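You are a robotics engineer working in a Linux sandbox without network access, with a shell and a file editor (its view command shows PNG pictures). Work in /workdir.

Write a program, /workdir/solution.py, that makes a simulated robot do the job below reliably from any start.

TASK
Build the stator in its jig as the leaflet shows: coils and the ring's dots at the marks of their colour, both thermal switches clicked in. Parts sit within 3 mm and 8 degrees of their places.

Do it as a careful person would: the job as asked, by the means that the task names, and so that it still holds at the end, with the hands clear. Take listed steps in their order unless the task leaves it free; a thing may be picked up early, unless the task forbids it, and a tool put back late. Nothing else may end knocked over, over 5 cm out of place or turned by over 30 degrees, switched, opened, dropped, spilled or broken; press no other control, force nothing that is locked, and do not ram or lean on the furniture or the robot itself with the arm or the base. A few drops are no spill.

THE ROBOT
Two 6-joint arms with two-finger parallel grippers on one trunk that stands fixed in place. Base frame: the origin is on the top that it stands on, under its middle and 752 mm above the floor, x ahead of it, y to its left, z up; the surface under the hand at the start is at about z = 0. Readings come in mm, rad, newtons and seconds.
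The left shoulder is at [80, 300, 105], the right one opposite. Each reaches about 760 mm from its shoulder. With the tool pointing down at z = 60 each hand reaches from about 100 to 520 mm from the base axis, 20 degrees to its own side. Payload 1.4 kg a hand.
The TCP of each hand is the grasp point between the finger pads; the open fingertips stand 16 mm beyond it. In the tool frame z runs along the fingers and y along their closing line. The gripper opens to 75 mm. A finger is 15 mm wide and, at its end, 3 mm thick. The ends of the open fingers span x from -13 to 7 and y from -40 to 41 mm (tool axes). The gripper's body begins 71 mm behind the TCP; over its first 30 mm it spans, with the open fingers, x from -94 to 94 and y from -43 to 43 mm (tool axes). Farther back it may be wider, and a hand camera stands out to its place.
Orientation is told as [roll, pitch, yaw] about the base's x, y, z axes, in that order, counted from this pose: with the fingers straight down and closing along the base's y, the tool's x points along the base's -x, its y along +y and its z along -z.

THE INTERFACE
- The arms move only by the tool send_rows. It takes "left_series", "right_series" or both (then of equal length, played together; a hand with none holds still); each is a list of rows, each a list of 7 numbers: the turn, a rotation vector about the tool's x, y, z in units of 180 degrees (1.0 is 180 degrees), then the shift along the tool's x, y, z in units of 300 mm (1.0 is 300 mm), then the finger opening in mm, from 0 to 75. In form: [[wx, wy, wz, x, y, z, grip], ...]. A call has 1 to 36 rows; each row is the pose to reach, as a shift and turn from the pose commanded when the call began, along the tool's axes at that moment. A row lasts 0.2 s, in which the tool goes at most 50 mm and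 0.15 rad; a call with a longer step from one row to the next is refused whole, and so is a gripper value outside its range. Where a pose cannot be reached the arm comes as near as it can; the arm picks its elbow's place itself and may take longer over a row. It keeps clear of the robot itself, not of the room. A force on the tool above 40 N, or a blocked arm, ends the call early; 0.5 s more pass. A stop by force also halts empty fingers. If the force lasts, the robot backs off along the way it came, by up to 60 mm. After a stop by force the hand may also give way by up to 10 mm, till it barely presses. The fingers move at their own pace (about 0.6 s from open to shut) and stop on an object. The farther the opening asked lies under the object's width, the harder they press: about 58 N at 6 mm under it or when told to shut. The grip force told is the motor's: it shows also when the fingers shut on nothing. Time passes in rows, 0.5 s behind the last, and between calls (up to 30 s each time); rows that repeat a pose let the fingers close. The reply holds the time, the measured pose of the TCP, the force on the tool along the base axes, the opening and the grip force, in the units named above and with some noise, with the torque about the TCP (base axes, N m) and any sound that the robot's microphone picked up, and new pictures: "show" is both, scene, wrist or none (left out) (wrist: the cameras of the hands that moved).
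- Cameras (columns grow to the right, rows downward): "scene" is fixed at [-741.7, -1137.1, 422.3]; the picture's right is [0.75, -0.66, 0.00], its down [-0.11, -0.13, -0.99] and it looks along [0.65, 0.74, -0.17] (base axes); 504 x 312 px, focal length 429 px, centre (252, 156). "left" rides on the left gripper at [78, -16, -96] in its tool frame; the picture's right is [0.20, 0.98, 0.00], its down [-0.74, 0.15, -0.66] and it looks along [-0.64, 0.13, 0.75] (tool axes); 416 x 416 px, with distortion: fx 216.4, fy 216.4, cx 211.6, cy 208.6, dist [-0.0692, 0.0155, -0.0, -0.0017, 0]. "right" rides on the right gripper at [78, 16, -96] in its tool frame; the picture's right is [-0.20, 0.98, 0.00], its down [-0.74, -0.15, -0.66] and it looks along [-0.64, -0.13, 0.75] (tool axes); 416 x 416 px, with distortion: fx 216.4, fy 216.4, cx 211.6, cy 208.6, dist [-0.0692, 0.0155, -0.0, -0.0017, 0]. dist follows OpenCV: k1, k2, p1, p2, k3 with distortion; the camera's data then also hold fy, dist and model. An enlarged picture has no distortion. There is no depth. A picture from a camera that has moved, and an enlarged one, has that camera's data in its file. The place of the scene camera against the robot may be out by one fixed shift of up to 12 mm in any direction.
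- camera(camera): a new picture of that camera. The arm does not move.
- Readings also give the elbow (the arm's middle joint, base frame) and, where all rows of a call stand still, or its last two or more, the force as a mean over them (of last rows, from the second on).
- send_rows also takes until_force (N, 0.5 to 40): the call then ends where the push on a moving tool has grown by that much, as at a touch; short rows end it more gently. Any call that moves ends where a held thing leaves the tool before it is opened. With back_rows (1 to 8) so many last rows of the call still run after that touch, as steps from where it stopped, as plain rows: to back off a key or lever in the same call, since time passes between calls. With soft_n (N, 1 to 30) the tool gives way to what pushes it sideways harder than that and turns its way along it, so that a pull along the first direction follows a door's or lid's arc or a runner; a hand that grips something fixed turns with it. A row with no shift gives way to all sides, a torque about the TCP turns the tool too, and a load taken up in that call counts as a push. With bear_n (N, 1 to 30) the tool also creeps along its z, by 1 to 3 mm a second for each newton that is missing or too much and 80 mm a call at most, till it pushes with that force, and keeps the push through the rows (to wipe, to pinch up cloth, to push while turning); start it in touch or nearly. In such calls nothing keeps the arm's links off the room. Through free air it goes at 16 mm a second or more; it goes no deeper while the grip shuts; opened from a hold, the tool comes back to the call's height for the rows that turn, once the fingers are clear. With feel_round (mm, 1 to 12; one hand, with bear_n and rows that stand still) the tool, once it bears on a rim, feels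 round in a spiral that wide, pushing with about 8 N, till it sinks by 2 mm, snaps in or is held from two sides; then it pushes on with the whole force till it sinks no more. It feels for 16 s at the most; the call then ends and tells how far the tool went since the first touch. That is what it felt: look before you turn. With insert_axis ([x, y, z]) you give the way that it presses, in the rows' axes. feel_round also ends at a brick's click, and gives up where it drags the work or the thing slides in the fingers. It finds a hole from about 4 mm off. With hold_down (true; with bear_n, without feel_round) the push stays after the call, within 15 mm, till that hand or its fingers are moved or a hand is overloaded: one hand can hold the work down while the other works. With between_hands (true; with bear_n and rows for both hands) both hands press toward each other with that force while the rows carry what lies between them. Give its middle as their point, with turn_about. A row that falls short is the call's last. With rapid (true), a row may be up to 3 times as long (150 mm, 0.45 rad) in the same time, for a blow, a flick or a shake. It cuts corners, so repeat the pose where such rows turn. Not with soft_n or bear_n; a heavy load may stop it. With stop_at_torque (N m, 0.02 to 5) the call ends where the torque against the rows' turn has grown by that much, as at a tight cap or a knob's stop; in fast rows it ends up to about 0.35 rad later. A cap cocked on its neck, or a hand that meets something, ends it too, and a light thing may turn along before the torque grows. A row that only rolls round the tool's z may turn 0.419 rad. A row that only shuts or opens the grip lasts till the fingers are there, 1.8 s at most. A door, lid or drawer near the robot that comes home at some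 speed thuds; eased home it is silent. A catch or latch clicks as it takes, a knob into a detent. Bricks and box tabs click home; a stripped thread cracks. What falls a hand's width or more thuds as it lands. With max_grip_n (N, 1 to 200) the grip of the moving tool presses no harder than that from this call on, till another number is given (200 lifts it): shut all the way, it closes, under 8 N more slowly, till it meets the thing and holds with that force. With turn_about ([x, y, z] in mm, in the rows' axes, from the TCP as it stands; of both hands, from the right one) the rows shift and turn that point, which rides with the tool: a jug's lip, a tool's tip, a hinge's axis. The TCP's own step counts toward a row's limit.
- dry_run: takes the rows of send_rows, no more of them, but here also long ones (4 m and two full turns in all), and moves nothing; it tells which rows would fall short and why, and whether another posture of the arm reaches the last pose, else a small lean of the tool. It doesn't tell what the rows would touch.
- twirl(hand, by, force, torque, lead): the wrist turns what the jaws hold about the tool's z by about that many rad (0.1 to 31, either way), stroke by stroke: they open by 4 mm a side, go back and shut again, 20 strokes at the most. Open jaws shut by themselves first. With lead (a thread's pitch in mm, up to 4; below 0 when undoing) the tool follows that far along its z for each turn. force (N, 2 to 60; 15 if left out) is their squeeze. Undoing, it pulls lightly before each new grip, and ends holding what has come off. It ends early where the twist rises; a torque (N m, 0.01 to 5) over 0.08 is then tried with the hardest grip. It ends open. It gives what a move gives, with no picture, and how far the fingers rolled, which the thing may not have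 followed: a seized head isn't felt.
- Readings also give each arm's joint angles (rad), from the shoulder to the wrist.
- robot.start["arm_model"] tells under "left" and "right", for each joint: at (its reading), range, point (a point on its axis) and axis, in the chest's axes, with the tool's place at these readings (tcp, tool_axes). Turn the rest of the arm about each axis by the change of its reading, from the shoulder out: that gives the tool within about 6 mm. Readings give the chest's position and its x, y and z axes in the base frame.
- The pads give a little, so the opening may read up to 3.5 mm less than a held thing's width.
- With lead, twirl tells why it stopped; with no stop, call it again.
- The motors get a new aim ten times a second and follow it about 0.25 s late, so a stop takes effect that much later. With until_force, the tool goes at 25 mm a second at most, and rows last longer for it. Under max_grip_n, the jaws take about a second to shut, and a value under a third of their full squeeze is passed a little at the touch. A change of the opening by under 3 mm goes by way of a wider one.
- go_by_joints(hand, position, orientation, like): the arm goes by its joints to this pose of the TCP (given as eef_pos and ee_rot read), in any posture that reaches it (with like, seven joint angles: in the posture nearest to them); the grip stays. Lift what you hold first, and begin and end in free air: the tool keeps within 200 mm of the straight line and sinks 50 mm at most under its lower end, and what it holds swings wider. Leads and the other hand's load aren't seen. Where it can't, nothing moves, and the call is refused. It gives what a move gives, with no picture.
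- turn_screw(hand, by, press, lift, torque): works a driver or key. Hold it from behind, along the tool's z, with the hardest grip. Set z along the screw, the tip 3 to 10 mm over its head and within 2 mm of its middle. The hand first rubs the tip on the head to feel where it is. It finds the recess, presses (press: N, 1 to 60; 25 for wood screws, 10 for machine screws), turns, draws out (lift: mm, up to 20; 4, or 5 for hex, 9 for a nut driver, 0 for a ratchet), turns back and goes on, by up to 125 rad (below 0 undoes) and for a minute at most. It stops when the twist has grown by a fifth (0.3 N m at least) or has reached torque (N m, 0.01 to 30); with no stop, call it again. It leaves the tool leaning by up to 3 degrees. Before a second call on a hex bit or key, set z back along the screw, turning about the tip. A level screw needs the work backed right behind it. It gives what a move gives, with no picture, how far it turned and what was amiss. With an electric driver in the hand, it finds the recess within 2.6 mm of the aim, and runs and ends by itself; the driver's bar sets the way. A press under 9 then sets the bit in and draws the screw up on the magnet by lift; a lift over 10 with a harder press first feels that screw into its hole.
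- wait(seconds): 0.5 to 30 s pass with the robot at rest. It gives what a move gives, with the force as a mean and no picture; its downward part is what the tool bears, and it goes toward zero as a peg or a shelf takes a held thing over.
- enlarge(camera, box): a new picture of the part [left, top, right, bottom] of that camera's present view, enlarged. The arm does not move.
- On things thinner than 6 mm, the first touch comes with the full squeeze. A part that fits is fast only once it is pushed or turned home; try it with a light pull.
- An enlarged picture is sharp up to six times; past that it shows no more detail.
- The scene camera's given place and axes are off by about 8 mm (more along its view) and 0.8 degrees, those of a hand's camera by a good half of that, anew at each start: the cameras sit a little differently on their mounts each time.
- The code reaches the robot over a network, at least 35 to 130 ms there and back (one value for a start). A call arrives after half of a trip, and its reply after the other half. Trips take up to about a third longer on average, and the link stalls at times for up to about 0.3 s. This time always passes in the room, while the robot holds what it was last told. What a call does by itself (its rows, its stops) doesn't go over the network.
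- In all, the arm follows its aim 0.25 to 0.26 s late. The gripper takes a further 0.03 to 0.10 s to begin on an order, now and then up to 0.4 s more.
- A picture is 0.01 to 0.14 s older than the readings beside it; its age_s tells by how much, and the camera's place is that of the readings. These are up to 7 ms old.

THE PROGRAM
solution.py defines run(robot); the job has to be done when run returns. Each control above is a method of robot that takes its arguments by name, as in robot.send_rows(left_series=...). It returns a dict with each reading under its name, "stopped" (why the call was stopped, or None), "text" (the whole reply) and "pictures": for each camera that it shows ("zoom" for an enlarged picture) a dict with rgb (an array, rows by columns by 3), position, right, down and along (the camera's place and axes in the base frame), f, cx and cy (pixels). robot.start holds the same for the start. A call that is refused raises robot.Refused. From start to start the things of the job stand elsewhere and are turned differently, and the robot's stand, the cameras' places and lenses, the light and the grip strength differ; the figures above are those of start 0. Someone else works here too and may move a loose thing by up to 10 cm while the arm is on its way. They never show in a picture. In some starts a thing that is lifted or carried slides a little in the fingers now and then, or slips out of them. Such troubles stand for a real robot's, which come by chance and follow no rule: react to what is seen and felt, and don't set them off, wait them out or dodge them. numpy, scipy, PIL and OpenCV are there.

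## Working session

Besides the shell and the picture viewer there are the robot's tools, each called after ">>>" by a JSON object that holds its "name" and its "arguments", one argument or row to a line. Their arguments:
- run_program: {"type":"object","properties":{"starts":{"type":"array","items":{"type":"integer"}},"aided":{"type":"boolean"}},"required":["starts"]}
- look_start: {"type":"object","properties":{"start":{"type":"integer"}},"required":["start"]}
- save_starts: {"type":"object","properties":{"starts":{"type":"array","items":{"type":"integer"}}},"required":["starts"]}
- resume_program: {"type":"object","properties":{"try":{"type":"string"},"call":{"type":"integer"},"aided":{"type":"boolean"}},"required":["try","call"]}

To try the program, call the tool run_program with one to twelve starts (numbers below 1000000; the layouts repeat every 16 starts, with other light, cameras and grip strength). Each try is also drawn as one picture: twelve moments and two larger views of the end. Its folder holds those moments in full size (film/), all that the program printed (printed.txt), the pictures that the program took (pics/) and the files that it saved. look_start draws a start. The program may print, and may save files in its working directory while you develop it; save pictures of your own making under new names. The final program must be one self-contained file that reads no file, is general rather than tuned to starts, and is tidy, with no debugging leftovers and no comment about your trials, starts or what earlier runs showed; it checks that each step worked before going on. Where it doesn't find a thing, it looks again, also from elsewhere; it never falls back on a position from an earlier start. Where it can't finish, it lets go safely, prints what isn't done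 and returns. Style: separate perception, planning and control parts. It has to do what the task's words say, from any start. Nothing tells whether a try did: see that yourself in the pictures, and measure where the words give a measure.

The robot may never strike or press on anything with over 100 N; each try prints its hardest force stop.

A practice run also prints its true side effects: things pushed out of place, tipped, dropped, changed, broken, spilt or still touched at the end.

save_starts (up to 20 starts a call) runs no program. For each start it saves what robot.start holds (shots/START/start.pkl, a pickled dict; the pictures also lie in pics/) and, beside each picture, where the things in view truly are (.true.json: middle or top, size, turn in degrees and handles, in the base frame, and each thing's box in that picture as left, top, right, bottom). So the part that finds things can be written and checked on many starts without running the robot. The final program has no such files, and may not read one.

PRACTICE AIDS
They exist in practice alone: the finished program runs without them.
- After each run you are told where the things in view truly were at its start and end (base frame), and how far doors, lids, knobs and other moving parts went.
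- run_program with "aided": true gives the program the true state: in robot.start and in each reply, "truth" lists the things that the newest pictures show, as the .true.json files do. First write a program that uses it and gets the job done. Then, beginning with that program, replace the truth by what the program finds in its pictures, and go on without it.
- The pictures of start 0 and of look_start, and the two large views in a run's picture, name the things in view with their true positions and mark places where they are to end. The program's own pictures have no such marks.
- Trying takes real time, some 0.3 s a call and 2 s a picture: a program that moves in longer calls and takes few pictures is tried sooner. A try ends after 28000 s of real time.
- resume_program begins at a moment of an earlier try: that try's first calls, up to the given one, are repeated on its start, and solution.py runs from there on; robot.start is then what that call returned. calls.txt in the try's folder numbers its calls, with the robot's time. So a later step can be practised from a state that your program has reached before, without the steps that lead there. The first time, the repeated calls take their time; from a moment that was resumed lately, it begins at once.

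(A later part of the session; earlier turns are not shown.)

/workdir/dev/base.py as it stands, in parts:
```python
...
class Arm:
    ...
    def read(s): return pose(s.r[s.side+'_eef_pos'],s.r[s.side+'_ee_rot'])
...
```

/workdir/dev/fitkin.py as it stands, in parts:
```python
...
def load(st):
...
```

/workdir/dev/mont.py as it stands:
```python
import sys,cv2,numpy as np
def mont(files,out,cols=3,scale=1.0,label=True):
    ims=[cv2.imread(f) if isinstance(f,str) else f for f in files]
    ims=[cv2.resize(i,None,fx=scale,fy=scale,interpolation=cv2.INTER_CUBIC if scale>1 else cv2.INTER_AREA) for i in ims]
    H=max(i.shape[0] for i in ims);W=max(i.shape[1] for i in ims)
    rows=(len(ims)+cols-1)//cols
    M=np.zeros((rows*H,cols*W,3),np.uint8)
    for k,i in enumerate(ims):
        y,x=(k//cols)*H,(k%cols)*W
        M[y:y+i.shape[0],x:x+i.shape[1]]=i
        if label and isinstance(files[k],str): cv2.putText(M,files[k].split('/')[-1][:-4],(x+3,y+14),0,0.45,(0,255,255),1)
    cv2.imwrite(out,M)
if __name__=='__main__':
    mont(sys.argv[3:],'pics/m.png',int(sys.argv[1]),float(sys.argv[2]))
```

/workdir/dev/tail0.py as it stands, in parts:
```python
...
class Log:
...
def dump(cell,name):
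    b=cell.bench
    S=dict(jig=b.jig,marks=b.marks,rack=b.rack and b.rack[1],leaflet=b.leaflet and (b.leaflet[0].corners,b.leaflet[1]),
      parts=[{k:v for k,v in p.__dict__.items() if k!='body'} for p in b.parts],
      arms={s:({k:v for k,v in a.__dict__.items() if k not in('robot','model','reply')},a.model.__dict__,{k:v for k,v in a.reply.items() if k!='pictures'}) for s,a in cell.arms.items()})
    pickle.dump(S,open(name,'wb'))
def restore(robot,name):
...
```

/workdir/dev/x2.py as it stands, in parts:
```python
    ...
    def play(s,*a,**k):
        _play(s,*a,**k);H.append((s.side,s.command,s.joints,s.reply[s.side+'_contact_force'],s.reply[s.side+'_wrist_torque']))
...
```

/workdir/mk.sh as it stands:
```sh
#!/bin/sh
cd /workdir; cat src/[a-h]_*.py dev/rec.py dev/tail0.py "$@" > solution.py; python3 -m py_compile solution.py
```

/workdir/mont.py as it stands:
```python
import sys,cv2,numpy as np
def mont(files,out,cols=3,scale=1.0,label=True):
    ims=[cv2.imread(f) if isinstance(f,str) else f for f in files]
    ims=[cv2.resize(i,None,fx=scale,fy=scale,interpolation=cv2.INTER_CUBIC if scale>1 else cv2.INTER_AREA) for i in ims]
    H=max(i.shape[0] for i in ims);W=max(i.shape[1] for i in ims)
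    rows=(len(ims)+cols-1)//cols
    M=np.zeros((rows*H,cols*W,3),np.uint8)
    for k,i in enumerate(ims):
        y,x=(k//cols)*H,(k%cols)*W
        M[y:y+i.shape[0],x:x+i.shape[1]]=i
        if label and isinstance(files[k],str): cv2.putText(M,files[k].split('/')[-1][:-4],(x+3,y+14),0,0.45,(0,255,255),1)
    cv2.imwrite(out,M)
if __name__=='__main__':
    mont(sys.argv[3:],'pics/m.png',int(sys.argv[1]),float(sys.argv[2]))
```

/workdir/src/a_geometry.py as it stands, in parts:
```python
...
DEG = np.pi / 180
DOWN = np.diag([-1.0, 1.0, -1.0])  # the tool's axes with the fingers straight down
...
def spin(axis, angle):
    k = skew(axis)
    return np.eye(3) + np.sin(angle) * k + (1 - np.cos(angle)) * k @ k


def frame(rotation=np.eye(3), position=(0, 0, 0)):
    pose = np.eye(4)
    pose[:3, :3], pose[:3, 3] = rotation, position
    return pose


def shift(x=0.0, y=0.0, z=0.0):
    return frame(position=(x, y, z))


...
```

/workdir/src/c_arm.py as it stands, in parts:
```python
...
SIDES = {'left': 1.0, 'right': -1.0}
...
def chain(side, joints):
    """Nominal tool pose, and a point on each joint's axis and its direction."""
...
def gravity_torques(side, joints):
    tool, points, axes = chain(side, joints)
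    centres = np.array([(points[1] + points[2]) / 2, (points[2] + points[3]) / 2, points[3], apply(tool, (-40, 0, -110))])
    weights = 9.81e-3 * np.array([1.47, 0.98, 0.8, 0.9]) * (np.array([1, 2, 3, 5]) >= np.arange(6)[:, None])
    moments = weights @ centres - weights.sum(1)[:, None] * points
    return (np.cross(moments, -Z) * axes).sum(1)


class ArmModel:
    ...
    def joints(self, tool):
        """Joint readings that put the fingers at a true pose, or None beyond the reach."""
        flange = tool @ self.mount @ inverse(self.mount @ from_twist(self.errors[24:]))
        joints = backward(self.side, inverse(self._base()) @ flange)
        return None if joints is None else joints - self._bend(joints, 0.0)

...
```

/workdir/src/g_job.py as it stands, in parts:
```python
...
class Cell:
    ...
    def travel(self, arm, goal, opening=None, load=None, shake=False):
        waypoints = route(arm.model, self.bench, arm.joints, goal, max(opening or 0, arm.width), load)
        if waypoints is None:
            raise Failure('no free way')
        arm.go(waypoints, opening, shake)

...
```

>>> {"name": "run_program", "arguments": {
  "starts": [0,5]
}}

```text
start 0: the program crashed; ended at 140 s after 104 calls; force stops 0; side effects: none; picture: runs/013_start0/film.png
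truly, at the start (base frame, mm): stator yoke middle [411.0, 198.0, 14.0], turned -94.0 degrees; red coil middle [177.0, 90.0, 32.0], turned 35.0 degrees; slot wedge middle [400.0, -130.0, 33.0], turned 0.0 degrees; yellow coil middle [402.0, 425.0, 32.0], turned 76.0 degrees; slot wedge middle [400.0, -166.0, 33.0], turned 0.0 degrees; blue coil middle [204.0, 248.0, 32.0], turned 138.0 degrees; slot wedge middle [400.0, -202.0, 33.0], turned 0.0 degrees; red coil middle [397.0, 333.0, 32.0], turned -31.0 degrees; slot wedge middle [400.0, -238.0, 33.0], turned 0.0 degrees; yellow coil middle [280.0, 263.0, 32.0], turned -1.0 degrees; slot wedge middle [400.0, -274.0, 33.0], turned 0.0 degrees; blue coil middle [330.0, 326.0, 32.0], turned 78.0 degrees; slot wedge middle [400.0, -310.0, 33.0], turned 0.0 degrees; link ring middle [188.0, -112.0, 12.0], turned -120.0 degrees; thermal switch middle [293.0, -284.0, 12.0], turned 45.0 degrees; wire spool middle [700.0, -420.0, 50.0], turned -82.0 degrees
truly, at the end (base frame, mm): stator yoke middle [411.0, 198.0, 14.0], turned -94.0 degrees; red coil middle [177.0, 90.0, 32.0], turned 35.0 degrees; slot wedge middle [400.0, -130.0, 33.0], turned 0.0 degrees; yellow coil middle [402.0, 425.0, 32.0], turned 76.0 degrees; slot wedge middle [400.0, -166.0, 33.0], turned 0.0 degrees; blue coil middle [204.0, 248.0, 32.0], turned 138.0 degrees; slot wedge middle [400.0, -202.0, 33.0], turned 0.0 degrees; red coil middle [397.0, 333.0, 32.0], turned -31.0 degrees; slot wedge middle [400.0, -238.0, 33.0], turned 0.0 degrees; yellow coil middle [280.0, 263.0, 32.0], turned -1.0 degrees; slot wedge middle [400.0, -274.0, 33.0], turned 0.0 degrees; blue coil middle [330.0, 326.0, 32.0], turned 78.0 degrees; slot wedge middle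 [400.0, -310.0, 33.0], turned 0.0 degrees; link ring middle [188.0, -112.0, 12.0], turned -120.0 degrees; thermal switch middle [288.0, -163.0, 12.0], turned -88.0 degrees; thermal switch middle [293.0, -284.0, 12.0], turned 45.0 degrees
0.04]))
(np.float64(0.83), array([-0.81, -2.27,  0.75, -0.27, -0.07,  0.08]))
(np.float64(0.85), array([-0.25, -0.01,  0.44,  0.11,  0.1 ,  0.01]))
(np.float64(0.88), array([ 1.11, -0.69,  0.02, -0.17, -0.12,  0.06]))
(np.float64(0.86), array([-0.4 , -0.43,  0.65, -0.09,  0.03, -0.03]))
(np.float64(0.84), array([-0.54,  0.31, -0.05,  0.09,  0.09, -0.05]))
(np.float64(0.87), array([-0.12,  0.08,  0.03,  0.  ,  0.01, -0.02]))
(np.float64(0.88), array([ 0.53,  0.06,  0.13, -0.08, -0.11,  0.03]))
(np.float64(0.9), array([-1.52,  2.  ,  0.45, -0.06,  0.01, -0.29]))
(np.float64(0.88), array([-0.02, -0.36, -0.  , -0.04,  0.02, -0.02]))
(np.float64(0.89), array([-0.92, -3.3 ,  4.55, -0.17, -0.  , -0.09]))
(np.float64(0.82), array([ 1.86, -3.53,  0.6 ,  0.3 ,  0.09, -0.05]))
(np.float64(0.85), array([ 0.75,  1.81,  0.76,  0.12, -0.19,  0.34]))
(np.float64(0.8), array([ 0.16,  0.9 ,  0.16,  0.24, -0.17,  0.09]))
None
(np.float64(0.79), array([0.45, 0.34, 0.83, 0.14, 0.06, 0.02]))
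(np.float64(0.85), array([-0.96, -0.3 ,  0.12, -0.01,  0.03, -0.01]))
(np.float64(0.88), array([ 0.5 , -0.14,  0.34, -0.15, -0.09, -0.1 ]))
(np.float64(0.86), array([ 0.71, -0.32, -0.04, -0.16, -0.04,  0.02]))
(np.float64(0.88), array([-0.39,  0.45,  0.3 ,  0.01, -0.08, -0.03]))
setup 64 14.293049348
red [416.81 324.1   42.  ] [407.99 322.72  -2.11] -33 0.74
yellow [291.11 252.43  42.  ] [285.72 253.86   1.6 ] -2 0.82
blue [203.21 245.36  42.  ] [217.38 237.99  -1.29] 136 0.7
blue [349.04 312.    42.  ] [343.28 310.63  -1.84] 76 0.82
yoke [420.01 186.39  15.  ] [419.32 184.    -0.39] 24 0.82
yellow [425.89 407.    42.  ] [418.83 408.51   0.71] 74 0.91
switch [ 281.48 -173.61   17.  ] [ 280.89 -172.2     0.38] 89 0.83
switch [177.13  90.8   17.  ] [172.18  94.39   1.7 ] 77 0.33
ring [ 180.67 -123.62   14.  ] [ 185.49 -116.66   -0.51] 58 0.7
switch [ 284.63 -291.45   17.  ] [ 286.34 -291.85   -4.17] 42 0.9
rack [ 383.57 -228.6    15.  ] [ 394.15 -231.89    0.  ] -2.0948181533153205 0.92
red [180.28  96.47  42.  ] [178.51  77.25   2.87] 31 0.73
survey 104 31.484219366999998 []
Traceback (most recent call last):
  File "solution.py", line 1266, in run
    _print(cell.missing(),robot.n,time.process_time()-t)
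    ^^^^^^
NameError: name '_print' is not defined. Did you mean: 'print'?

start 5: the program crashed; ended at 121 s after 93 calls; force stops 0; side effects: none; picture: runs/013_start5/film.png
truly, at the start (base frame, mm): stator yoke middle [390.0, 284.0, 14.0], turned -16.0 degrees; red coil middle [107.0, 111.0, 32.0], turned 17.0 degrees; slot wedge middle [400.0, -80.0, 33.0], turned 0.0 degrees; yellow coil middle [498.0, 439.0, 32.0], turned -176.0 degrees; slot wedge middle [400.0, -116.0, 33.0], turned 0.0 degrees; blue coil middle [226.0, 406.0, 32.0], turned -142.0 degrees; slot wedge middle [400.0, -152.0, 33.0], turned 0.0 degrees; red coil middle [393.0, 439.0, 32.0], turned -107.0 degrees; slot wedge middle [400.0, -188.0, 33.0], turned 0.0 degrees; yellow coil middle [239.0, 301.0, 32.0], turned -15.0 degrees; slot wedge middle [400.0, -224.0, 33.0], turned 0.0 degrees; blue coil middle [233.0, 536.0, 32.0], turned 28.0 degrees; slot wedge middle [400.0, -260.0, 33.0], turned 0.0 degrees; thermal switch middle [220.0, -115.0, 12.0], turned 137.0 degrees; thermal switch middle [334.0, -197.0, 12.0], turned 63.0 degrees; leaflet middle [624.0, 139.0, 133.0], turned -88.0 degrees
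truly, at the end (base frame, mm): stator yoke middle [390.0, 284.0, 14.0], turned -16.0 degrees; red coil middle [107.0, 111.0, 32.0], turned 17.0 degrees; slot wedge middle [400.0, -80.0, 33.0], turned 0.0 degrees; yellow coil middle [498.0, 439.0, 32.0], turned -176.0 degrees; slot wedge middle [400.0, -116.0, 33.0], turned 0.0 degrees; blue coil middle [226.0, 406.0, 32.0], turned -142.0 degrees; slot wedge middle [400.0, -152.0, 33.0], turned 0.0 degrees; red coil middle [393.0, 439.0, 32.0], turned -107.0 degrees; slot wedge middle [400.0, -188.0, 33.0], turned 0.0 degrees; yellow coil middle [239.0, 301.0, 32.0], turned -15.0 degrees; slot wedge middle [400.0, -224.0, 33.0], turned 0.0 degrees; blue coil middle [233.0, 536.0, 32.0], turned 28.0 degrees; slot wedge middle [400.0, -260.0, 33.0], turned 0.0 degrees; link ring middle [208.0, -23.0, 12.0], turned -56.0 degrees; thermal switch middle [220.0, -115.0, 12.0], turned 137.0 degrees; thermal switch middle [334.0, -197.0, 12.0], turned 63.0 degrees
)
(np.float64(0.87), array([-0.03, -0.66,  0.15, -0.  ,  0.26,  0.09]))
(np.float64(0.81), array([ 0.08, -0.8 ,  0.65, -0.09,  0.03, -0.02]))
(np.float64(0.84), array([-0.62,  0.29,  0.24,  0.05, -0.04, -0.16]))
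(np.float64(0.87), array([ 0.47, -0.27,  0.27, -0.06,  0.01,  0.04]))
(np.float64(0.87), array([ 0.24, -0.7 ,  0.85, -0.11,  0.07,  0.08]))
(np.float64(0.87), array([ 0.5 ,  0.13, -0.05, -0.01,  0.23,  0.03]))
(np.float64(0.85), array([ 0.27,  1.06,  0.31,  0.18, -0.05,  0.04]))
(np.float64(0.87), array([ 0.58, -8.89,  0.01, -0.74,  0.12, -0.23]))
(np.float64(0.83), array([ 5.06, -3.04,  0.64, -0.12, -0.37,  0.03]))
(np.float64(0.81), array([ 0.68,  0.1 ,  0.72, -0.21, -0.06,  0.07]))
(np.float64(0.81), array([1.61, 1.19, 0.33, 0.05, 0.05, 0.15]))
(np.float64(0.83), array([-0.91,  0.32, -0.74,  0.09,  0.07,  0.11]))
(np.float64(0.84), array([ 0.34,  0.09,  0.2 ,  0.06, -0.1 , -0.02]))
(np.float64(0.88), array([-0.92, -0.43,  0.03, -0.05,  0.08, -0.04]))
(np.float64(0.85), array([ 0.05,  0.4 ,  0.43, -0.02,  0.01,  0.03]))
(np.float64(0.86), array([-0.1 ,  0.28, -0.17,  0.01,  0.02,  0.02]))
(np.float64(0.86), array([ 1.03,  1.34, -0.31,  0.01, -0.  , -0.06]))
setup 64 14.056648722
red [352.37 419.92  42.  ] [386.53 440.9   -0.39] -108 0.71
yellow [227.58 301.55  42.  ] [225.07 300.39  -0.33] -15 0.75
blue [207.15 392.34  42.  ] [220.81 407.74  -0.35] -143 0.62
yoke [381.47 281.94  15.  ] [380.12 280.78  -0.01] 44 0.73
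switch [246.76 550.97  17.  ] [226.47 517.38   4.68] 156 0.33
rack [445.58 305.63  15.  ] [495.3  315.87  -0.45] 93.46487000226983 0.03
yellow [467.05 433.01  42.  ] [493.89 434.94   0.61] -176 0.69
blue [218.28 536.02  42.  ] [220.63 532.37  -0.5 ] 27 0.72
ring [195.16 -15.48  14.  ] [194.57 -24.72   0.07] 123 0.74
switch [ 320.21 -202.73   17.  ] [ 320.67 -204.82   -3.39] 63 0.65
rack [ 376.52 -159.3    15.  ] [ 385.9  -175.08   -1.96] -0.49378223020624296 0.89
red [ 89.95 104.66  42.  ] [ 91.33 109.07   0.07] 15 0.65
switch [ 206.65 -118.99   17.  ] [ 206.88 -118.71   -1.53] 136 0.66
survey 93 26.307283203999997 []
Traceback (most recent call last):
  File "solution.py", line 1266, in run
    _print(cell.missing(),robot.n,time.process_time()-t)
    ^^^^^^
NameError: name '_print' is not defined. Did you mean: 'print'?
```

```bash
cd /workdir && cat >> dev/tail0.py <<'EOF'
_print=print
def print(*a):
    with open('out.txt','a') as f: _print(*[round(float(x),2) if isinstance(x,(float,np.floating)) else x for x in a],file=f)
EOF
cat > /tmp/k.py <<'EOF'
exec(open('/workdir/dev/sl.py').read())
for r in ('013_start0','013_start5'):
  H=pickle.load(open('/workdir/runs/%s/H.pkl'%r,'rb'))
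  for side in SIDES:
    L=[];T=[];G=[]
    for s,c,q,f,m in H:
        if s!=side: continue
        tool,P,A=chain(s,q);J=np.c_[np.cross(A,(tool[:3,3]-P)/1000),A]
        T.append(J@np.r_[f,m]);L.append(c-q);G.append(gravity_torques(s,q))
    L,T,G=map(np.array,(L,T,G))
    print(r,side,len(L))
    for j in range(6):
        A=np.c_[L[:,j],np.ones(len(L)),G[:,j]];x=np.linalg.lstsq(A,T[:,j],rcond=None)[0]
        print(j,x,'res',np.std(A@x-T[:,j]).round(3),'T sd',T[:,j].std().round(2),'lead',(L[:,j].mean()/DEG).round(2),(L[:,j].std()/DEG).round(2),'G',G[:,j].mean().round(2))
EOF
python3 /tmp/k.py
```

```text
013_start0 left 24
0 [-8.82 -0.02  0.  ] res 0.166 T sd 0.18 lead 0.06 0.42 G 0.0
1 [10.23 -0.11  0.03] res 0.166 T sd 0.22 lead 0.16 0.58 G 4.66
2 [-29.06   4.28  -0.8 ] res 0.409 T sd 0.58 lead -0.19 0.75 G 5.42
3 [-3.62  0.04 -0.2 ] res 0.376 T sd 0.38 lead -0.0 0.54 G 0.07
4 [ 4.83  0.   -0.12] res 0.128 T sd 0.13 lead 0.13 0.39 G 0.0
5 [-1.73 -0.01 -1.96] res 0.061 T sd 0.07 lead 0.08 0.58 G 0.0
013_start0 right 24
0 [-15.7    0.04   0.  ] res 0.159 T sd 0.19 lead -0.04 0.36 G 0.0
1 [ 7.33 -0.05  0.03] res 0.139 T sd 0.21 lead -0.01 0.74 G 5.7
2 [-35.76   0.7   -0.13] res 0.386 T sd 0.67 lead -0.23 0.87 G 5.46
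3 [30.51  0.05 -0.3 ] res 0.421 T sd 0.52 lead 0.11 0.56 G 0.13
4 [ 0.83 -0.04  0.03] res 0.117 T sd 0.12 lead -0.02 0.39 G -0.0
5 [-2.12  0.   -2.34] res 0.085 T sd 0.09 lead 0.08 0.34 G 0.0
013_start5 left 24
0 [-7.61  0.01  0.  ] res 0.122 T sd 0.13 lead -0.04 0.33 G 0.0
1 [-1.44 -0.22  0.05] res 0.174 T sd 0.22 lead -0.11 0.5 G 4.57
2 [-36.63  -0.03   0.  ] res 0.316 T sd 0.51 lead 0.01 0.62 G 5.46
3 [15.88  0.02 -0.34] res 0.289 T sd 0.33 lead 0.04 0.51 G 0.11
4 [-0.   -0.01  0.03] res 0.096 T sd 0.1 lead 0.04 0.36 G 0.01
5 [-3.13 -0.01 -3.18] res 0.042 T sd 0.05 lead 0.13 0.49 G 0.0
013_start5 right 18
0 [-7.18 -0.06  0.  ] res 0.224 T sd 0.23 lead -0.06 0.35 G 0.0
1 [12.61 -0.11  0.03] res 0.212 T sd 0.3 lead -0.04 0.61 G 5.82
2 [-50.55   0.65  -0.14] res 0.445 T sd 0.7 lead -0.24 0.6 G 5.55
3 [31.32  0.04  0.14] res 0.453 T sd 0.54 lead 0.04 0.53 G 0.21
4 [-0.01  0.02 -0.01] res 0.098 T sd 0.1 lead 0.1 0.43 G 0.01
5 [-4.49 -0.01 -0.87] res 0.091 T sd 0.1 lead 0.11 0.48 G -0.0
```

```bash
cd /workdir && ls runs/013_start0 runs/013_start5 && tail -3 runs/013_start0/calls.txt | cut -c1-200 && cat > dev/x3.py <<'EOF'
def run(robot):
    robot=Log(robot);cell=restore(robot,'/workdir/runs/013_start0/state104.pkl')
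    arm=cell.arms['right'];H=[]
    def log(tag):
        r=arm.reply;s=arm.side
        H.append((tag,s,arm.command,arm.joints,r[s+'_contact_force'],r[s+'_wrist_torque']))
        print(tag,arm.tool[:3,3],(arm.command-arm.joints)/DEG,np.array(r[s+'_contact_force']),np.array(r[s+'_wrist_torque']))
    for p,roll in (((300,-400),0),((400,-420),1.3)):
        tool=lambda z:frame(spin(Z,roll)@DOWN,(*p,z))
        cell.travel(arm,arm.model.joints(tool(30)),0,shake=True);log('hover')
        for z in (20,16,13,10,6,2,-4,-10,-16):
            q=arm.model.joints(tool(z));arm.play([q+arm.droop]*8);log(z)
        print(arm.reply['text'])
        for d in ((5,0),(10,0),(-5,0),(-10,0),(0,5),(0,10),(0,-5),(0,-10),(0,0)):
            q=arm.model.joints(shift(*d)@tool(-16));arm.play([q+arm.droop]*8);log(d)
        for z in (-10,-4,2,6,10,13,16,20,30):
            q=arm.model.joints(tool(z));arm.play([q+arm.droop]*8);log(z)
    pickle.dump(H,open('H.pkl','wb'))
EOF
./mk.sh dev/x3.py
```

```text
runs/013_start0:
H.pkl
calls.txt
film
film.png
pics
printed.txt
rec.pkl
solution.py
state104.pkl

runs/013_start5:
H.pkl
calls.txt
film
film.png
pics
printed.txt
rec.pkl
solution.py
state93.pkl
102 137.3 s send_rows
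103 138.4 s send_rows
104 139.5 s send_rows
```

>>> {"name": "resume_program", "arguments": {
  "try": "runs/013_start0",
  "call": 104
}}

```text
start 0: the program ran to its end; ended at 274 s after 56 calls; force stops 0; side effects: none; picture: runs/014_start0/film.png
truly, at the start (base frame, mm): stator yoke middle [411.0, 198.0, 14.0], turned -94.0 degrees; red coil middle [177.0, 90.0, 32.0], turned 35.0 degrees; slot wedge middle [400.0, -130.0, 33.0], turned 0.0 degrees; yellow coil middle [402.0, 425.0, 32.0], turned 76.0 degrees; slot wedge middle [400.0, -166.0, 33.0], turned 0.0 degrees; blue coil middle [204.0, 248.0, 32.0], turned 138.0 degrees; slot wedge middle [400.0, -202.0, 33.0], turned 0.0 degrees; red coil middle [397.0, 333.0, 32.0], turned -31.0 degrees; slot wedge middle [400.0, -238.0, 33.0], turned 0.0 degrees; yellow coil middle [280.0, 263.0, 32.0], turned -1.0 degrees; slot wedge middle [400.0, -274.0, 33.0], turned 0.0 degrees; blue coil middle [330.0, 326.0, 32.0], turned 78.0 degrees; slot wedge middle [400.0, -310.0, 33.0], turned 0.0 degrees; link ring middle [188.0, -112.0, 12.0], turned -120.0 degrees; thermal switch middle [293.0, -284.0, 12.0], turned 45.0 degrees; wire spool middle [700.0, -420.0, 50.0], turned -82.0 degrees
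truly, at the end (base frame, mm): stator yoke middle [411.0, 198.0, 14.0], turned -94.0 degrees; red coil middle [177.0, 90.0, 32.0], turned 35.0 degrees; slot wedge middle [400.0, -130.0, 33.0], turned 0.0 degrees; yellow coil middle [402.0, 425.0, 32.0], turned 76.0 degrees; slot wedge middle [400.0, -166.0, 33.0], turned 0.0 degrees; blue coil middle [204.0, 248.0, 32.0], turned 138.0 degrees; slot wedge middle [400.0, -202.0, 33.0], turned 0.0 degrees; red coil middle [397.0, 333.0, 32.0], turned -31.0 degrees; slot wedge middle [400.0, -238.0, 33.0], turned 0.0 degrees; yellow coil middle [280.0, 263.0, 32.0], turned -1.0 degrees; slot wedge middle [400.0, -274.0, 33.0], turned 0.0 degrees; blue coil middle [330.0, 326.0, 32.0], turned 78.0 degrees; slot wedge middle [400.0, -310.0, 33.0], turned 0.0 degrees; link ring middle [188.0, -112.0, 12.0], turned -120.0 degrees; thermal switch middle [288.0, -163.0, 12.0], turned -88.0 degrees; thermal switch middle [293.0, -284.0, 12.0], turned 45.0 degrees
```

```bash
cd /workdir && cat runs/014_start0/out.txt | cut -c1-900 | sed 's/  */ /g'
```

```text
hover [ 299.48 -400.99 29.75] [ 0.1 -0.16 0.11 -0.11 -0.13 0.07] [0.3 0.4 0.8] [ 0. 0. -0.03]
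20 [ 302.58 -400.9 24.35] [ 0.04 0.31 0.73 -0.46 -0.09 0.05] [0.3 0.2 0.8] [-0.04 0.05 0.01]
16 [ 300.81 -400.67 20.69] [ 0.09 0.44 0.61 -0.78 -0.08 0.09] [ 0.7 -0.3 0.6] [ 0.02 0.02 -0.01]
13 [ 301.08 -401.1 17.57] [ 0.11 0.64 0.39 -0.45 -0.09 0.12] [1. 0.7 1.3] [-0.04 0.03 -0.01]
10 [ 301.47 -401.5 15.28] [ 0.15 0.62 0.6 -0.63 -0.09 0.15] [ 1.4 -0.3 4.3] [0. 0.02 0. ]
6 [ 301.79 -400.84 15.09] [ 0.06 0.98 1.12 -1.51 -0.09 0.07] [ 1.8 -0.3 6.2] [0.03 0.07 0. ]
2 [ 301.77 -400.99 14.79] [ 0.08 1.36 1.6 -2.36 -0.09 0.08] [1.6 0.4 9.7] [0. 0.07 0.01]
-4 [ 301.91 -400.79 14.69] [ 0.05 1.97 2.35 -3.73 -0.09 0.05] [ 1. -0.3 13.2] [0.1 0.12 0.01]
-10 [ 301.89 -400.95 14.3 ] [ 0.06 2.6 3.01 -5.02 -0.09 0.07] [ 0.9 -0.2 17.9] [ 0.09 0.16 -0.04]
-16 [ 302.1 -400.51 13.98] [-0.05 3.36 3.56 -6.23 -0.18 0.08] [ 1. 0.7 22.3] [ 0.13 0.21 -0.02]
t: 163.9
left_eef_pos: [216.5, 293.8, 152.0]
left_ee_rot: [0.014, 0.066, -0.072]
left_contact_force: [1.0, 0.1, 0.8]
left_mean force: [0.71, 0.04, 0.16]
left_wrist_torque: [0.03, -0.01, 0.02]
left_width: 75.2
left_finger_force: 0.1
left_joint angles: [0.059, -0.208, 0.0, 1.916, 1.497, 1.585, -0.012]
left_elbow: [28.5, 302.6, 364.0]
right_eef_pos: [312.1, -396.9, 14.8]
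right_ee_rot: [-0.058, -0.017, 0.047]
right_contact_force: [1.0, 0.7, 22.3]
right_mean force: [1.77, 0.26, 22.78]
right_wrist_torque: [0.13, 0.21, -0.02]
right_width: 0.1
right_finger_force: 40.9
right_joint angles: [-0.284, 0.206, 0.0, 2.047, 0.852, 1.62, -0.332]
right_elbow: [130.9, -322.6, 365.1]
right joints allow a turn about the tool's z of: [2.443, -1.745]
chest position: [0.0, 0.0, 105.1]
chest axes: [[1.0, 0.0, 0.0002], [0.0, 1.0, -0.0003], [-0.0002, 0.0003, 1.0]]
(5, 0) [ 302.02 -400.97 13.8 ] [ 0.17 4.07 2.52 -6.07 -0.25 0.29] [-1.7 1.5 20.5] [0.11 0.1 0.01]
(10, 0) [ 302.59 -400.91 13.64] [ 0.3 3.79 2.51 -6.96 -0.41 0.43] [-3.5 0.3 21.7] [ 0.11 -0.17 0.03]
(-5, 0) [ 301.5 -401.16 13.63] [-0.29 3.37 3.68 -5.35 -0.44 -0.35] [ 1.5 1.8 23.3] [ 0.12 0.19 -0.04]
(-10, 0) [ 300.98 -401.2 13.8 ] [-0.55 3.5 3.8 -4.58 -0.39 -0.67] [ 1.9 2.2 22.2] [ 0.12 0.16 -0.09]
(0, 5) [ 301.48 -400.26 13.69] [ 0.27 4.09 2.75 -5.09 -0.89 0.52] [-1.2 0.8 22.1] [0.07 0.14 0. ]
(0, 10) [ 301.89 -399.45 13.57] [ 0.41 3.84 3. -4.97 -1.98 0.68] [-0.1 -1.4 21.8] [ 0.09 0.17 -0.02]
(0, -5) [ 301.5 -401.37 13.67] [-0.97 4.11 2.56 -5.53 -0.6 -0.72] [-1.1 3.8 20.5] [ 0.05 0.13 -0.01]
(0, -10) [ 301.45 -402.22 14.02] [-0.83 4.17 2.59 -5.93 0.78 -0.84] [-0.5 3.8 21.3] [ 0.07 0.12 -0.02]
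(0, 0) [ 301.69 -400.85 13.74] [ 0.11 3.66 3.2 -5.87 0.05 0.22] [ 1.5 0. 22.7] [ 0.14 0.21 -0.01]
-10 [ 301.58 -400.83 14.24] [ 0.07 3.04 2.53 -4.56 -0.07 0.08] [ 1. 0.7 17.8] [ 0.07 0.18 -0.02]
-4 [ 301.65 -401. 14.44] [ 0.09 2.36 1.88 -3.23 -0.07 0.09] [ 0.6 0.2 14.4] [ 0.12 0.1 -0.01]
2 [ 301.34 -401.63 14.73] [ 0.18 1.76 1.16 -1.91 -0.07 0.13] [-0.3 0.5 8.7] [ 0.05 0.04 -0.03]
6 [ 301.5 -401.2 14.93] [ 0.12 1.37 0.67 -1.04 -0.07 0.12] [-1. 0.7 5.3] [ 0.02 0. -0.01]
10 [ 301.38 -401.21 15.44] [ 0.11 0.94 0.3 -0.34 -0.11 0.06] [-1.8 1.5 3. ] [0.03 0.05 0. ]
13 [ 301.13 -400.89 15.52] [ 0.09 0.72 -0.14 0.31 -0.11 0.04] [-1.8 0.7 1.3] [ 0. -0.03 -0.01]
16 [ 299.62 -400.03 16.09] [ 0.1 0.16 -0.18 0.15 -0. 0.11] [-1.3 0. -1.1] [ 0.01 -0.01 -0.02]
20 [ 298.88 -400.22 17.59] [ 0.13 -0.2 -0.37 0.41 -0.04 0.14] [-1.4 0.6 -0.2] [ 0.02 -0.01 0. ]
30 [ 297.03 -399.82 23.91] [ 0.14 -0.87 -0.61 0.48 -0.09 0.15] [-0.2 0.5 -1.5] [ 0. -0.01 0.03]
hover [ 399.15 -417.42 28.22] [-0.19 -0.26 -0.06 -0.11 -0. -0.33] [0.8 0. 0. ] [ 0. 0.03 -0.07]
20 [ 401.68 -418.06 23.8 ] [-0.24 0.27 0.27 -0.28 0.08 -0.4 ] [ 1. -0.1 1.1] [ 0.03 0.02 -0.01]
16 [ 401.15 -418.46 21.11] [-0.18 0.45 0.33 -0.51 0.08 -0.4 ] [0.7 0.7 1.3] [ 0.02 0. -0.04]
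13 [ 401.4 -419.72 20.06] [-0.08 0.8 0.3 -0.48 0.07 -0.22] [ 0.6 -0.6 0.3] [-0.03 0.05 -0.01]
10 [ 401.69 -419.35 17.58] [-0.12 0.82 0.4 -0.6 0.07 -0.26] [0.8 1. 1.2] [ 0.02 0.03 -0.01]
6 [ 402.14 -419.16 15.69] [-0.14 0.92 0.77 -1.07 0.06 -0.28] [0.2 0. 2.7] [0.02 0.03 0.02]
2 [ 402.29 -419.01 15.39] [-0.16 1.24 1.22 -1.83 0.07 -0.19] [0. 1.9 5.5] [0.06 0.05 0.01]
-4 [ 402.12 -419.58 14.82] [-0.15 1.69 1.87 -2.95 -0.05 -0.28] [ 0.8 1.3 10.1] [ 0.1 0.08 -0.03]
-10 [ 401.8 -419.97 14.48] [-0.16 2.64 1.87 -3.44 -0.19 -0.27] [-0.7 1.9 13.1] [0.22 0.08 0.01]
-16 [ 402.08 -419.47 14.05] [-0.32 3.22 2.37 -4.42 -0.44 -0.41] [-1.1 2.1 16.7] [0.26 0.08 0.05]
t: 232.6
left_eef_pos: [216.4, 293.3, 152.3]
left_ee_rot: [0.012, 0.064, -0.073]
left_contact_force: [-0.1, 0.4, -0.7]
left_mean force: [0.45, 0.08, -0.09]
left_wrist_torque: [0.02, 0.01, 0.01]
left_width: 75.2
left_finger_force: 0.1
left_joint angles: [0.061, -0.209, 0.0, 1.918, 1.499, 1.585, -0.014]
left_elbow: [27.3, 300.2, 363.2]
right_eef_pos: [414.8, -410.4, 17.0]
right_ee_rot: [-0.054, 0.05, 1.342]
right_contact_force: [-1.1, 2.1, 16.7]
right_mean force: [-0.34, 2.2, 16.2]
right_wrist_torque: [0.26, 0.08, 0.05]
right_width: 0.1
right_finger_force: 41.1
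right_joint angles: [-0.159, 0.407, 0.0, 1.782, 0.902, 1.625, -1.504]
right_elbow: [183.3, -319.7, 347.1]
right joints allow a turn about the tool's z of: [3.665, -0.524]
chest position: [0.0, 0.0, 105.1]
chest axes: [[1.0, 0.0, 0.0002], [0.0, 1.0, -0.0002], [-0.0002, 0.0002, 1.0]]
(5, 0) [ 402.02 -419.64 13.86] [-0.2 3.98 1.11 -4.12 -0.55 -0.3 ] [-4.5 2.5 13.7] [0.2 0.03 0.04]
(10, 0) [ 402.42 -419.68 13.8 ] [-0.12 3.92 1.08 -5.09 -0.6 -0.38] [-5.4 2.5 13.3] [0.2 0.03 0.05]
(-5, 0) [ 401.68 -419.62 14.08] [-0.54 3.34 2.23 -3.2 -0.64 -0.61] [-0.5 4.2 16.3] [ 0.2 0.1 -0.01]
(-10, 0) [ 401.29 -419.7 14.06] [-0.68 3.23 2.42 -2.4 -0.62 -0.54] [ 0.1 3.9 15.4] [ 0.2 0.06 -0.02]
(0, 5) [ 401.54 -419.59 13.77] [ 0.06 3.9 1.22 -2.92 -0.96 -0.06] [-4.3 1.6 14.4] [0.18 0.06 0.02]
(0, 10) [ 402.03 -417.81 13.9 ] [ 0.15 3.66 1.46 -2.91 -1.78 0.04] [-2.7 1.4 13.1] [0.17 0.04 0.03]
(0, -5) [ 401.76 -419.57 14.13] [-1.34 3.8 1.41 -3.69 -1.02 -1.15] [-4.1 3.8 14.7] [ 0.18 0.04 -0.01]
(0, -10) [ 401.72 -420.16 13.9 ] [-1.55 3.97 1.28 -3.82 -0.05 -1.41] [-3.7 5.5 14.2] [ 0.14 0.07 -0.02]
(0, 0) [ 401.62 -420.03 14.04] [-0.14 3.49 2.03 -4.15 -0.15 -0.12] [-2.3 2.3 13.7] [ 0.2 0.12 -0.02]
-10 [ 401.65 -419.72 14.34] [-0.17 2.94 1.4 -2.98 -0.15 -0.15] [-2.6 2.2 11. ] [0.17 0.03 0.07]
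-4 [ 401.78 -419.58 14.54] [-0.18 2.4 0.75 -1.79 -0.15 -0.11] [-3.8 1.3 6.8] [0.12 0.01 0.03]
2 [ 401.74 -419.57 14.93] [-0.18 1.84 0.18 -0.72 -0.15 -0.17] [-2.4 1.1 4.4] [0.09 0. 0.03]
6 [ 401.65 -419.56 15.12] [-0.18 1.46 -0.17 -0.1 -0.13 -0.05] [-3.1 0.9 2.7] [ 0.03 -0.02 0. ]
10 [ 401.18 -419.45 15.46] [-0.17 0.92 -0.29 0.15 -0.11 -0.06] [-3.3 1.3 0. ] [-0.02 0. -0.01]
13 [ 401.11 -419.81 16.98] [-0.17 0.66 -0.29 0.29 -0.22 -0.18] [-2.5 -0.1 0. ] [ 0.01 0. -0.01]
16 [ 399.68 -419.73 17.61] [-0.14 0.52 -0.66 0.51 -0.2 -0.17] [-2.1 1.1 -0.4] [ 0.03 -0.04 0.01]
20 [ 400.12 -419.43 20.41] [-0.18 0.24 -0.54 0.51 -0.19 -0.09] [-2.9 0.1 -0.5] [-0.02 -0.01 -0.03]
30 [ 398.22 -418.77 25.84] [-0.18 -0.44 -0.58 0.3 -0.13 -0.14] [-0.8 0.1 -1.3] [-0.04 -0.03 -0.01]
```

```bash
cd /workdir && cat > /tmp/k.py <<'EOF'
exec(open('/workdir/dev/sl.py').read())
H=pickle.load(open('/workdir/runs/014_start0/H.pkl','rb'))
L=[];T=[];Js=[];W=[]
for tag,s,c,q,f,m in H:
    tool,P,A=chain(s,q);J=np.c_[np.cross(A,(tool[:3,3]-P)/1000),A]
    T.append(J@np.r_[f,m]);L.append(c-q);Js.append(J);W.append(np.r_[f,m])
L,T,Js,W=map(np.array,(L,T,Js,W))
# fit: wrench = -J^-1 K lead
A=np.array([-np.linalg.inv(J)*l for J,l in zip(Js,L)]);w=np.array([1/.5]*3+[1/.02]*3)
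A2=np.concatenate([A,np.tile(np.eye(6),(len(A),1,1))],2)
x=np.linalg.lstsq((A2*w[None,:,None]).reshape(-1,12),(W*w).ravel(),rcond=None)[0];print(x,(A2@x-W).std(0))
for j in range(6): print(j,np.polyfit(L[:,j],T[:,j],1))
for k in range(0,len(L),3): print(H[k][0],L[k]/DEG,T[k])
EOF
python3 /tmp/k.py
```

```text
[ 2.1  16.08  3.63  8.05  0.68  3.5   0.35  0.78  7.03  0.01  0.07 -0.03] [1.64 1.2  6.26 0.04 0.14 0.03]
0 [-48.61   0.16]
1 [-78.13   0.19]
2 [-77.92   0.09]
3 [-7.46  0.15]
4 [-16.08   0.04]
5 [-6.84  0.02]
hover [ 0.1  -0.16  0.11 -0.11 -0.13  0.07] [ 0.1  -0.21 -0.22 -0.01 -0.06  0.05]
13 [ 0.11  0.64  0.39 -0.45 -0.09  0.12] [ 0.26 -0.37 -0.5  -0.12 -0.08  0.03]
2 [ 0.08  1.36  1.6  -2.36 -0.09  0.08] [ 0.27 -2.48 -2.32  0.05  0.1  -0.02]
-16 [-0.05  3.36  3.56 -6.23 -0.18  0.08] [ 0.25 -5.39 -4.37  0.8   0.28 -0.02]
(-5, 0) [-0.29  3.37  3.68 -5.35 -0.44 -0.35] [ 0.56 -5.67 -4.74  0.67  0.12  0.04]
(0, 10) [ 0.41  3.84  3.   -4.97 -1.98  0.68] [-0.38 -5.25 -4.24  0.75  0.76 -0.14]
(0, 0) [ 0.11  3.66  3.2  -5.87  0.05  0.22] [ 0.14 -5.54 -4.71  0.62  0.35 -0.06]
2 [ 0.18  1.76  1.16 -1.91 -0.07  0.13] [ 0.07 -2.07 -1.51  0.43  0.09  0.03]
13 [ 0.09  0.72 -0.14  0.31 -0.11  0.04] [-0.01 -0.18  0.38  0.48 -0.    0.04]
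30 [ 0.14 -0.87 -0.61  0.48 -0.09  0.15] [ 0.13  0.38  0.39  0.01 -0.11 -0.  ]
16 [-0.18  0.45  0.33 -0.51  0.08 -0.4 ] [ 0.28 -0.49 -0.5  -0.14 -0.08  0.02]
6 [-0.14  0.92  0.77 -1.07  0.06 -0.28] [ 0.04 -0.92 -0.69 -0.03  0.12 -0.03]
-10 [-0.16  2.64  1.87 -3.44 -0.19 -0.27] [ 0.61 -4.35 -2.75  0.24  0.19  0.01]
(10, 0) [-0.12  3.92  1.08 -5.09 -0.6  -0.38] [ 0.34 -4.06 -1.23  1.37  0.26  0.19]
(0, 5) [ 0.06  3.9   1.22 -2.92 -0.96 -0.06] [ 0.12 -4.52 -1.97  0.96  0.47  0.14]
(0, -10) [-1.55  3.97  1.28 -3.82 -0.05 -1.41] [ 1.52 -4.45 -1.88  1.02 -0.17  0.2 ]
-4 [-0.18  2.4   0.75 -1.79 -0.15 -0.11] [ 0.07 -1.99 -0.33  0.9   0.14  0.13]
10 [-0.17  0.92 -0.29  0.15 -0.11 -0.06] [ 0.09  0.3   1.14  0.82 -0.1   0.16]
20 [-0.18  0.24 -0.54  0.51 -0.19 -0.09] [-0.31  0.39  1.04  0.67  0.06  0.16]
```

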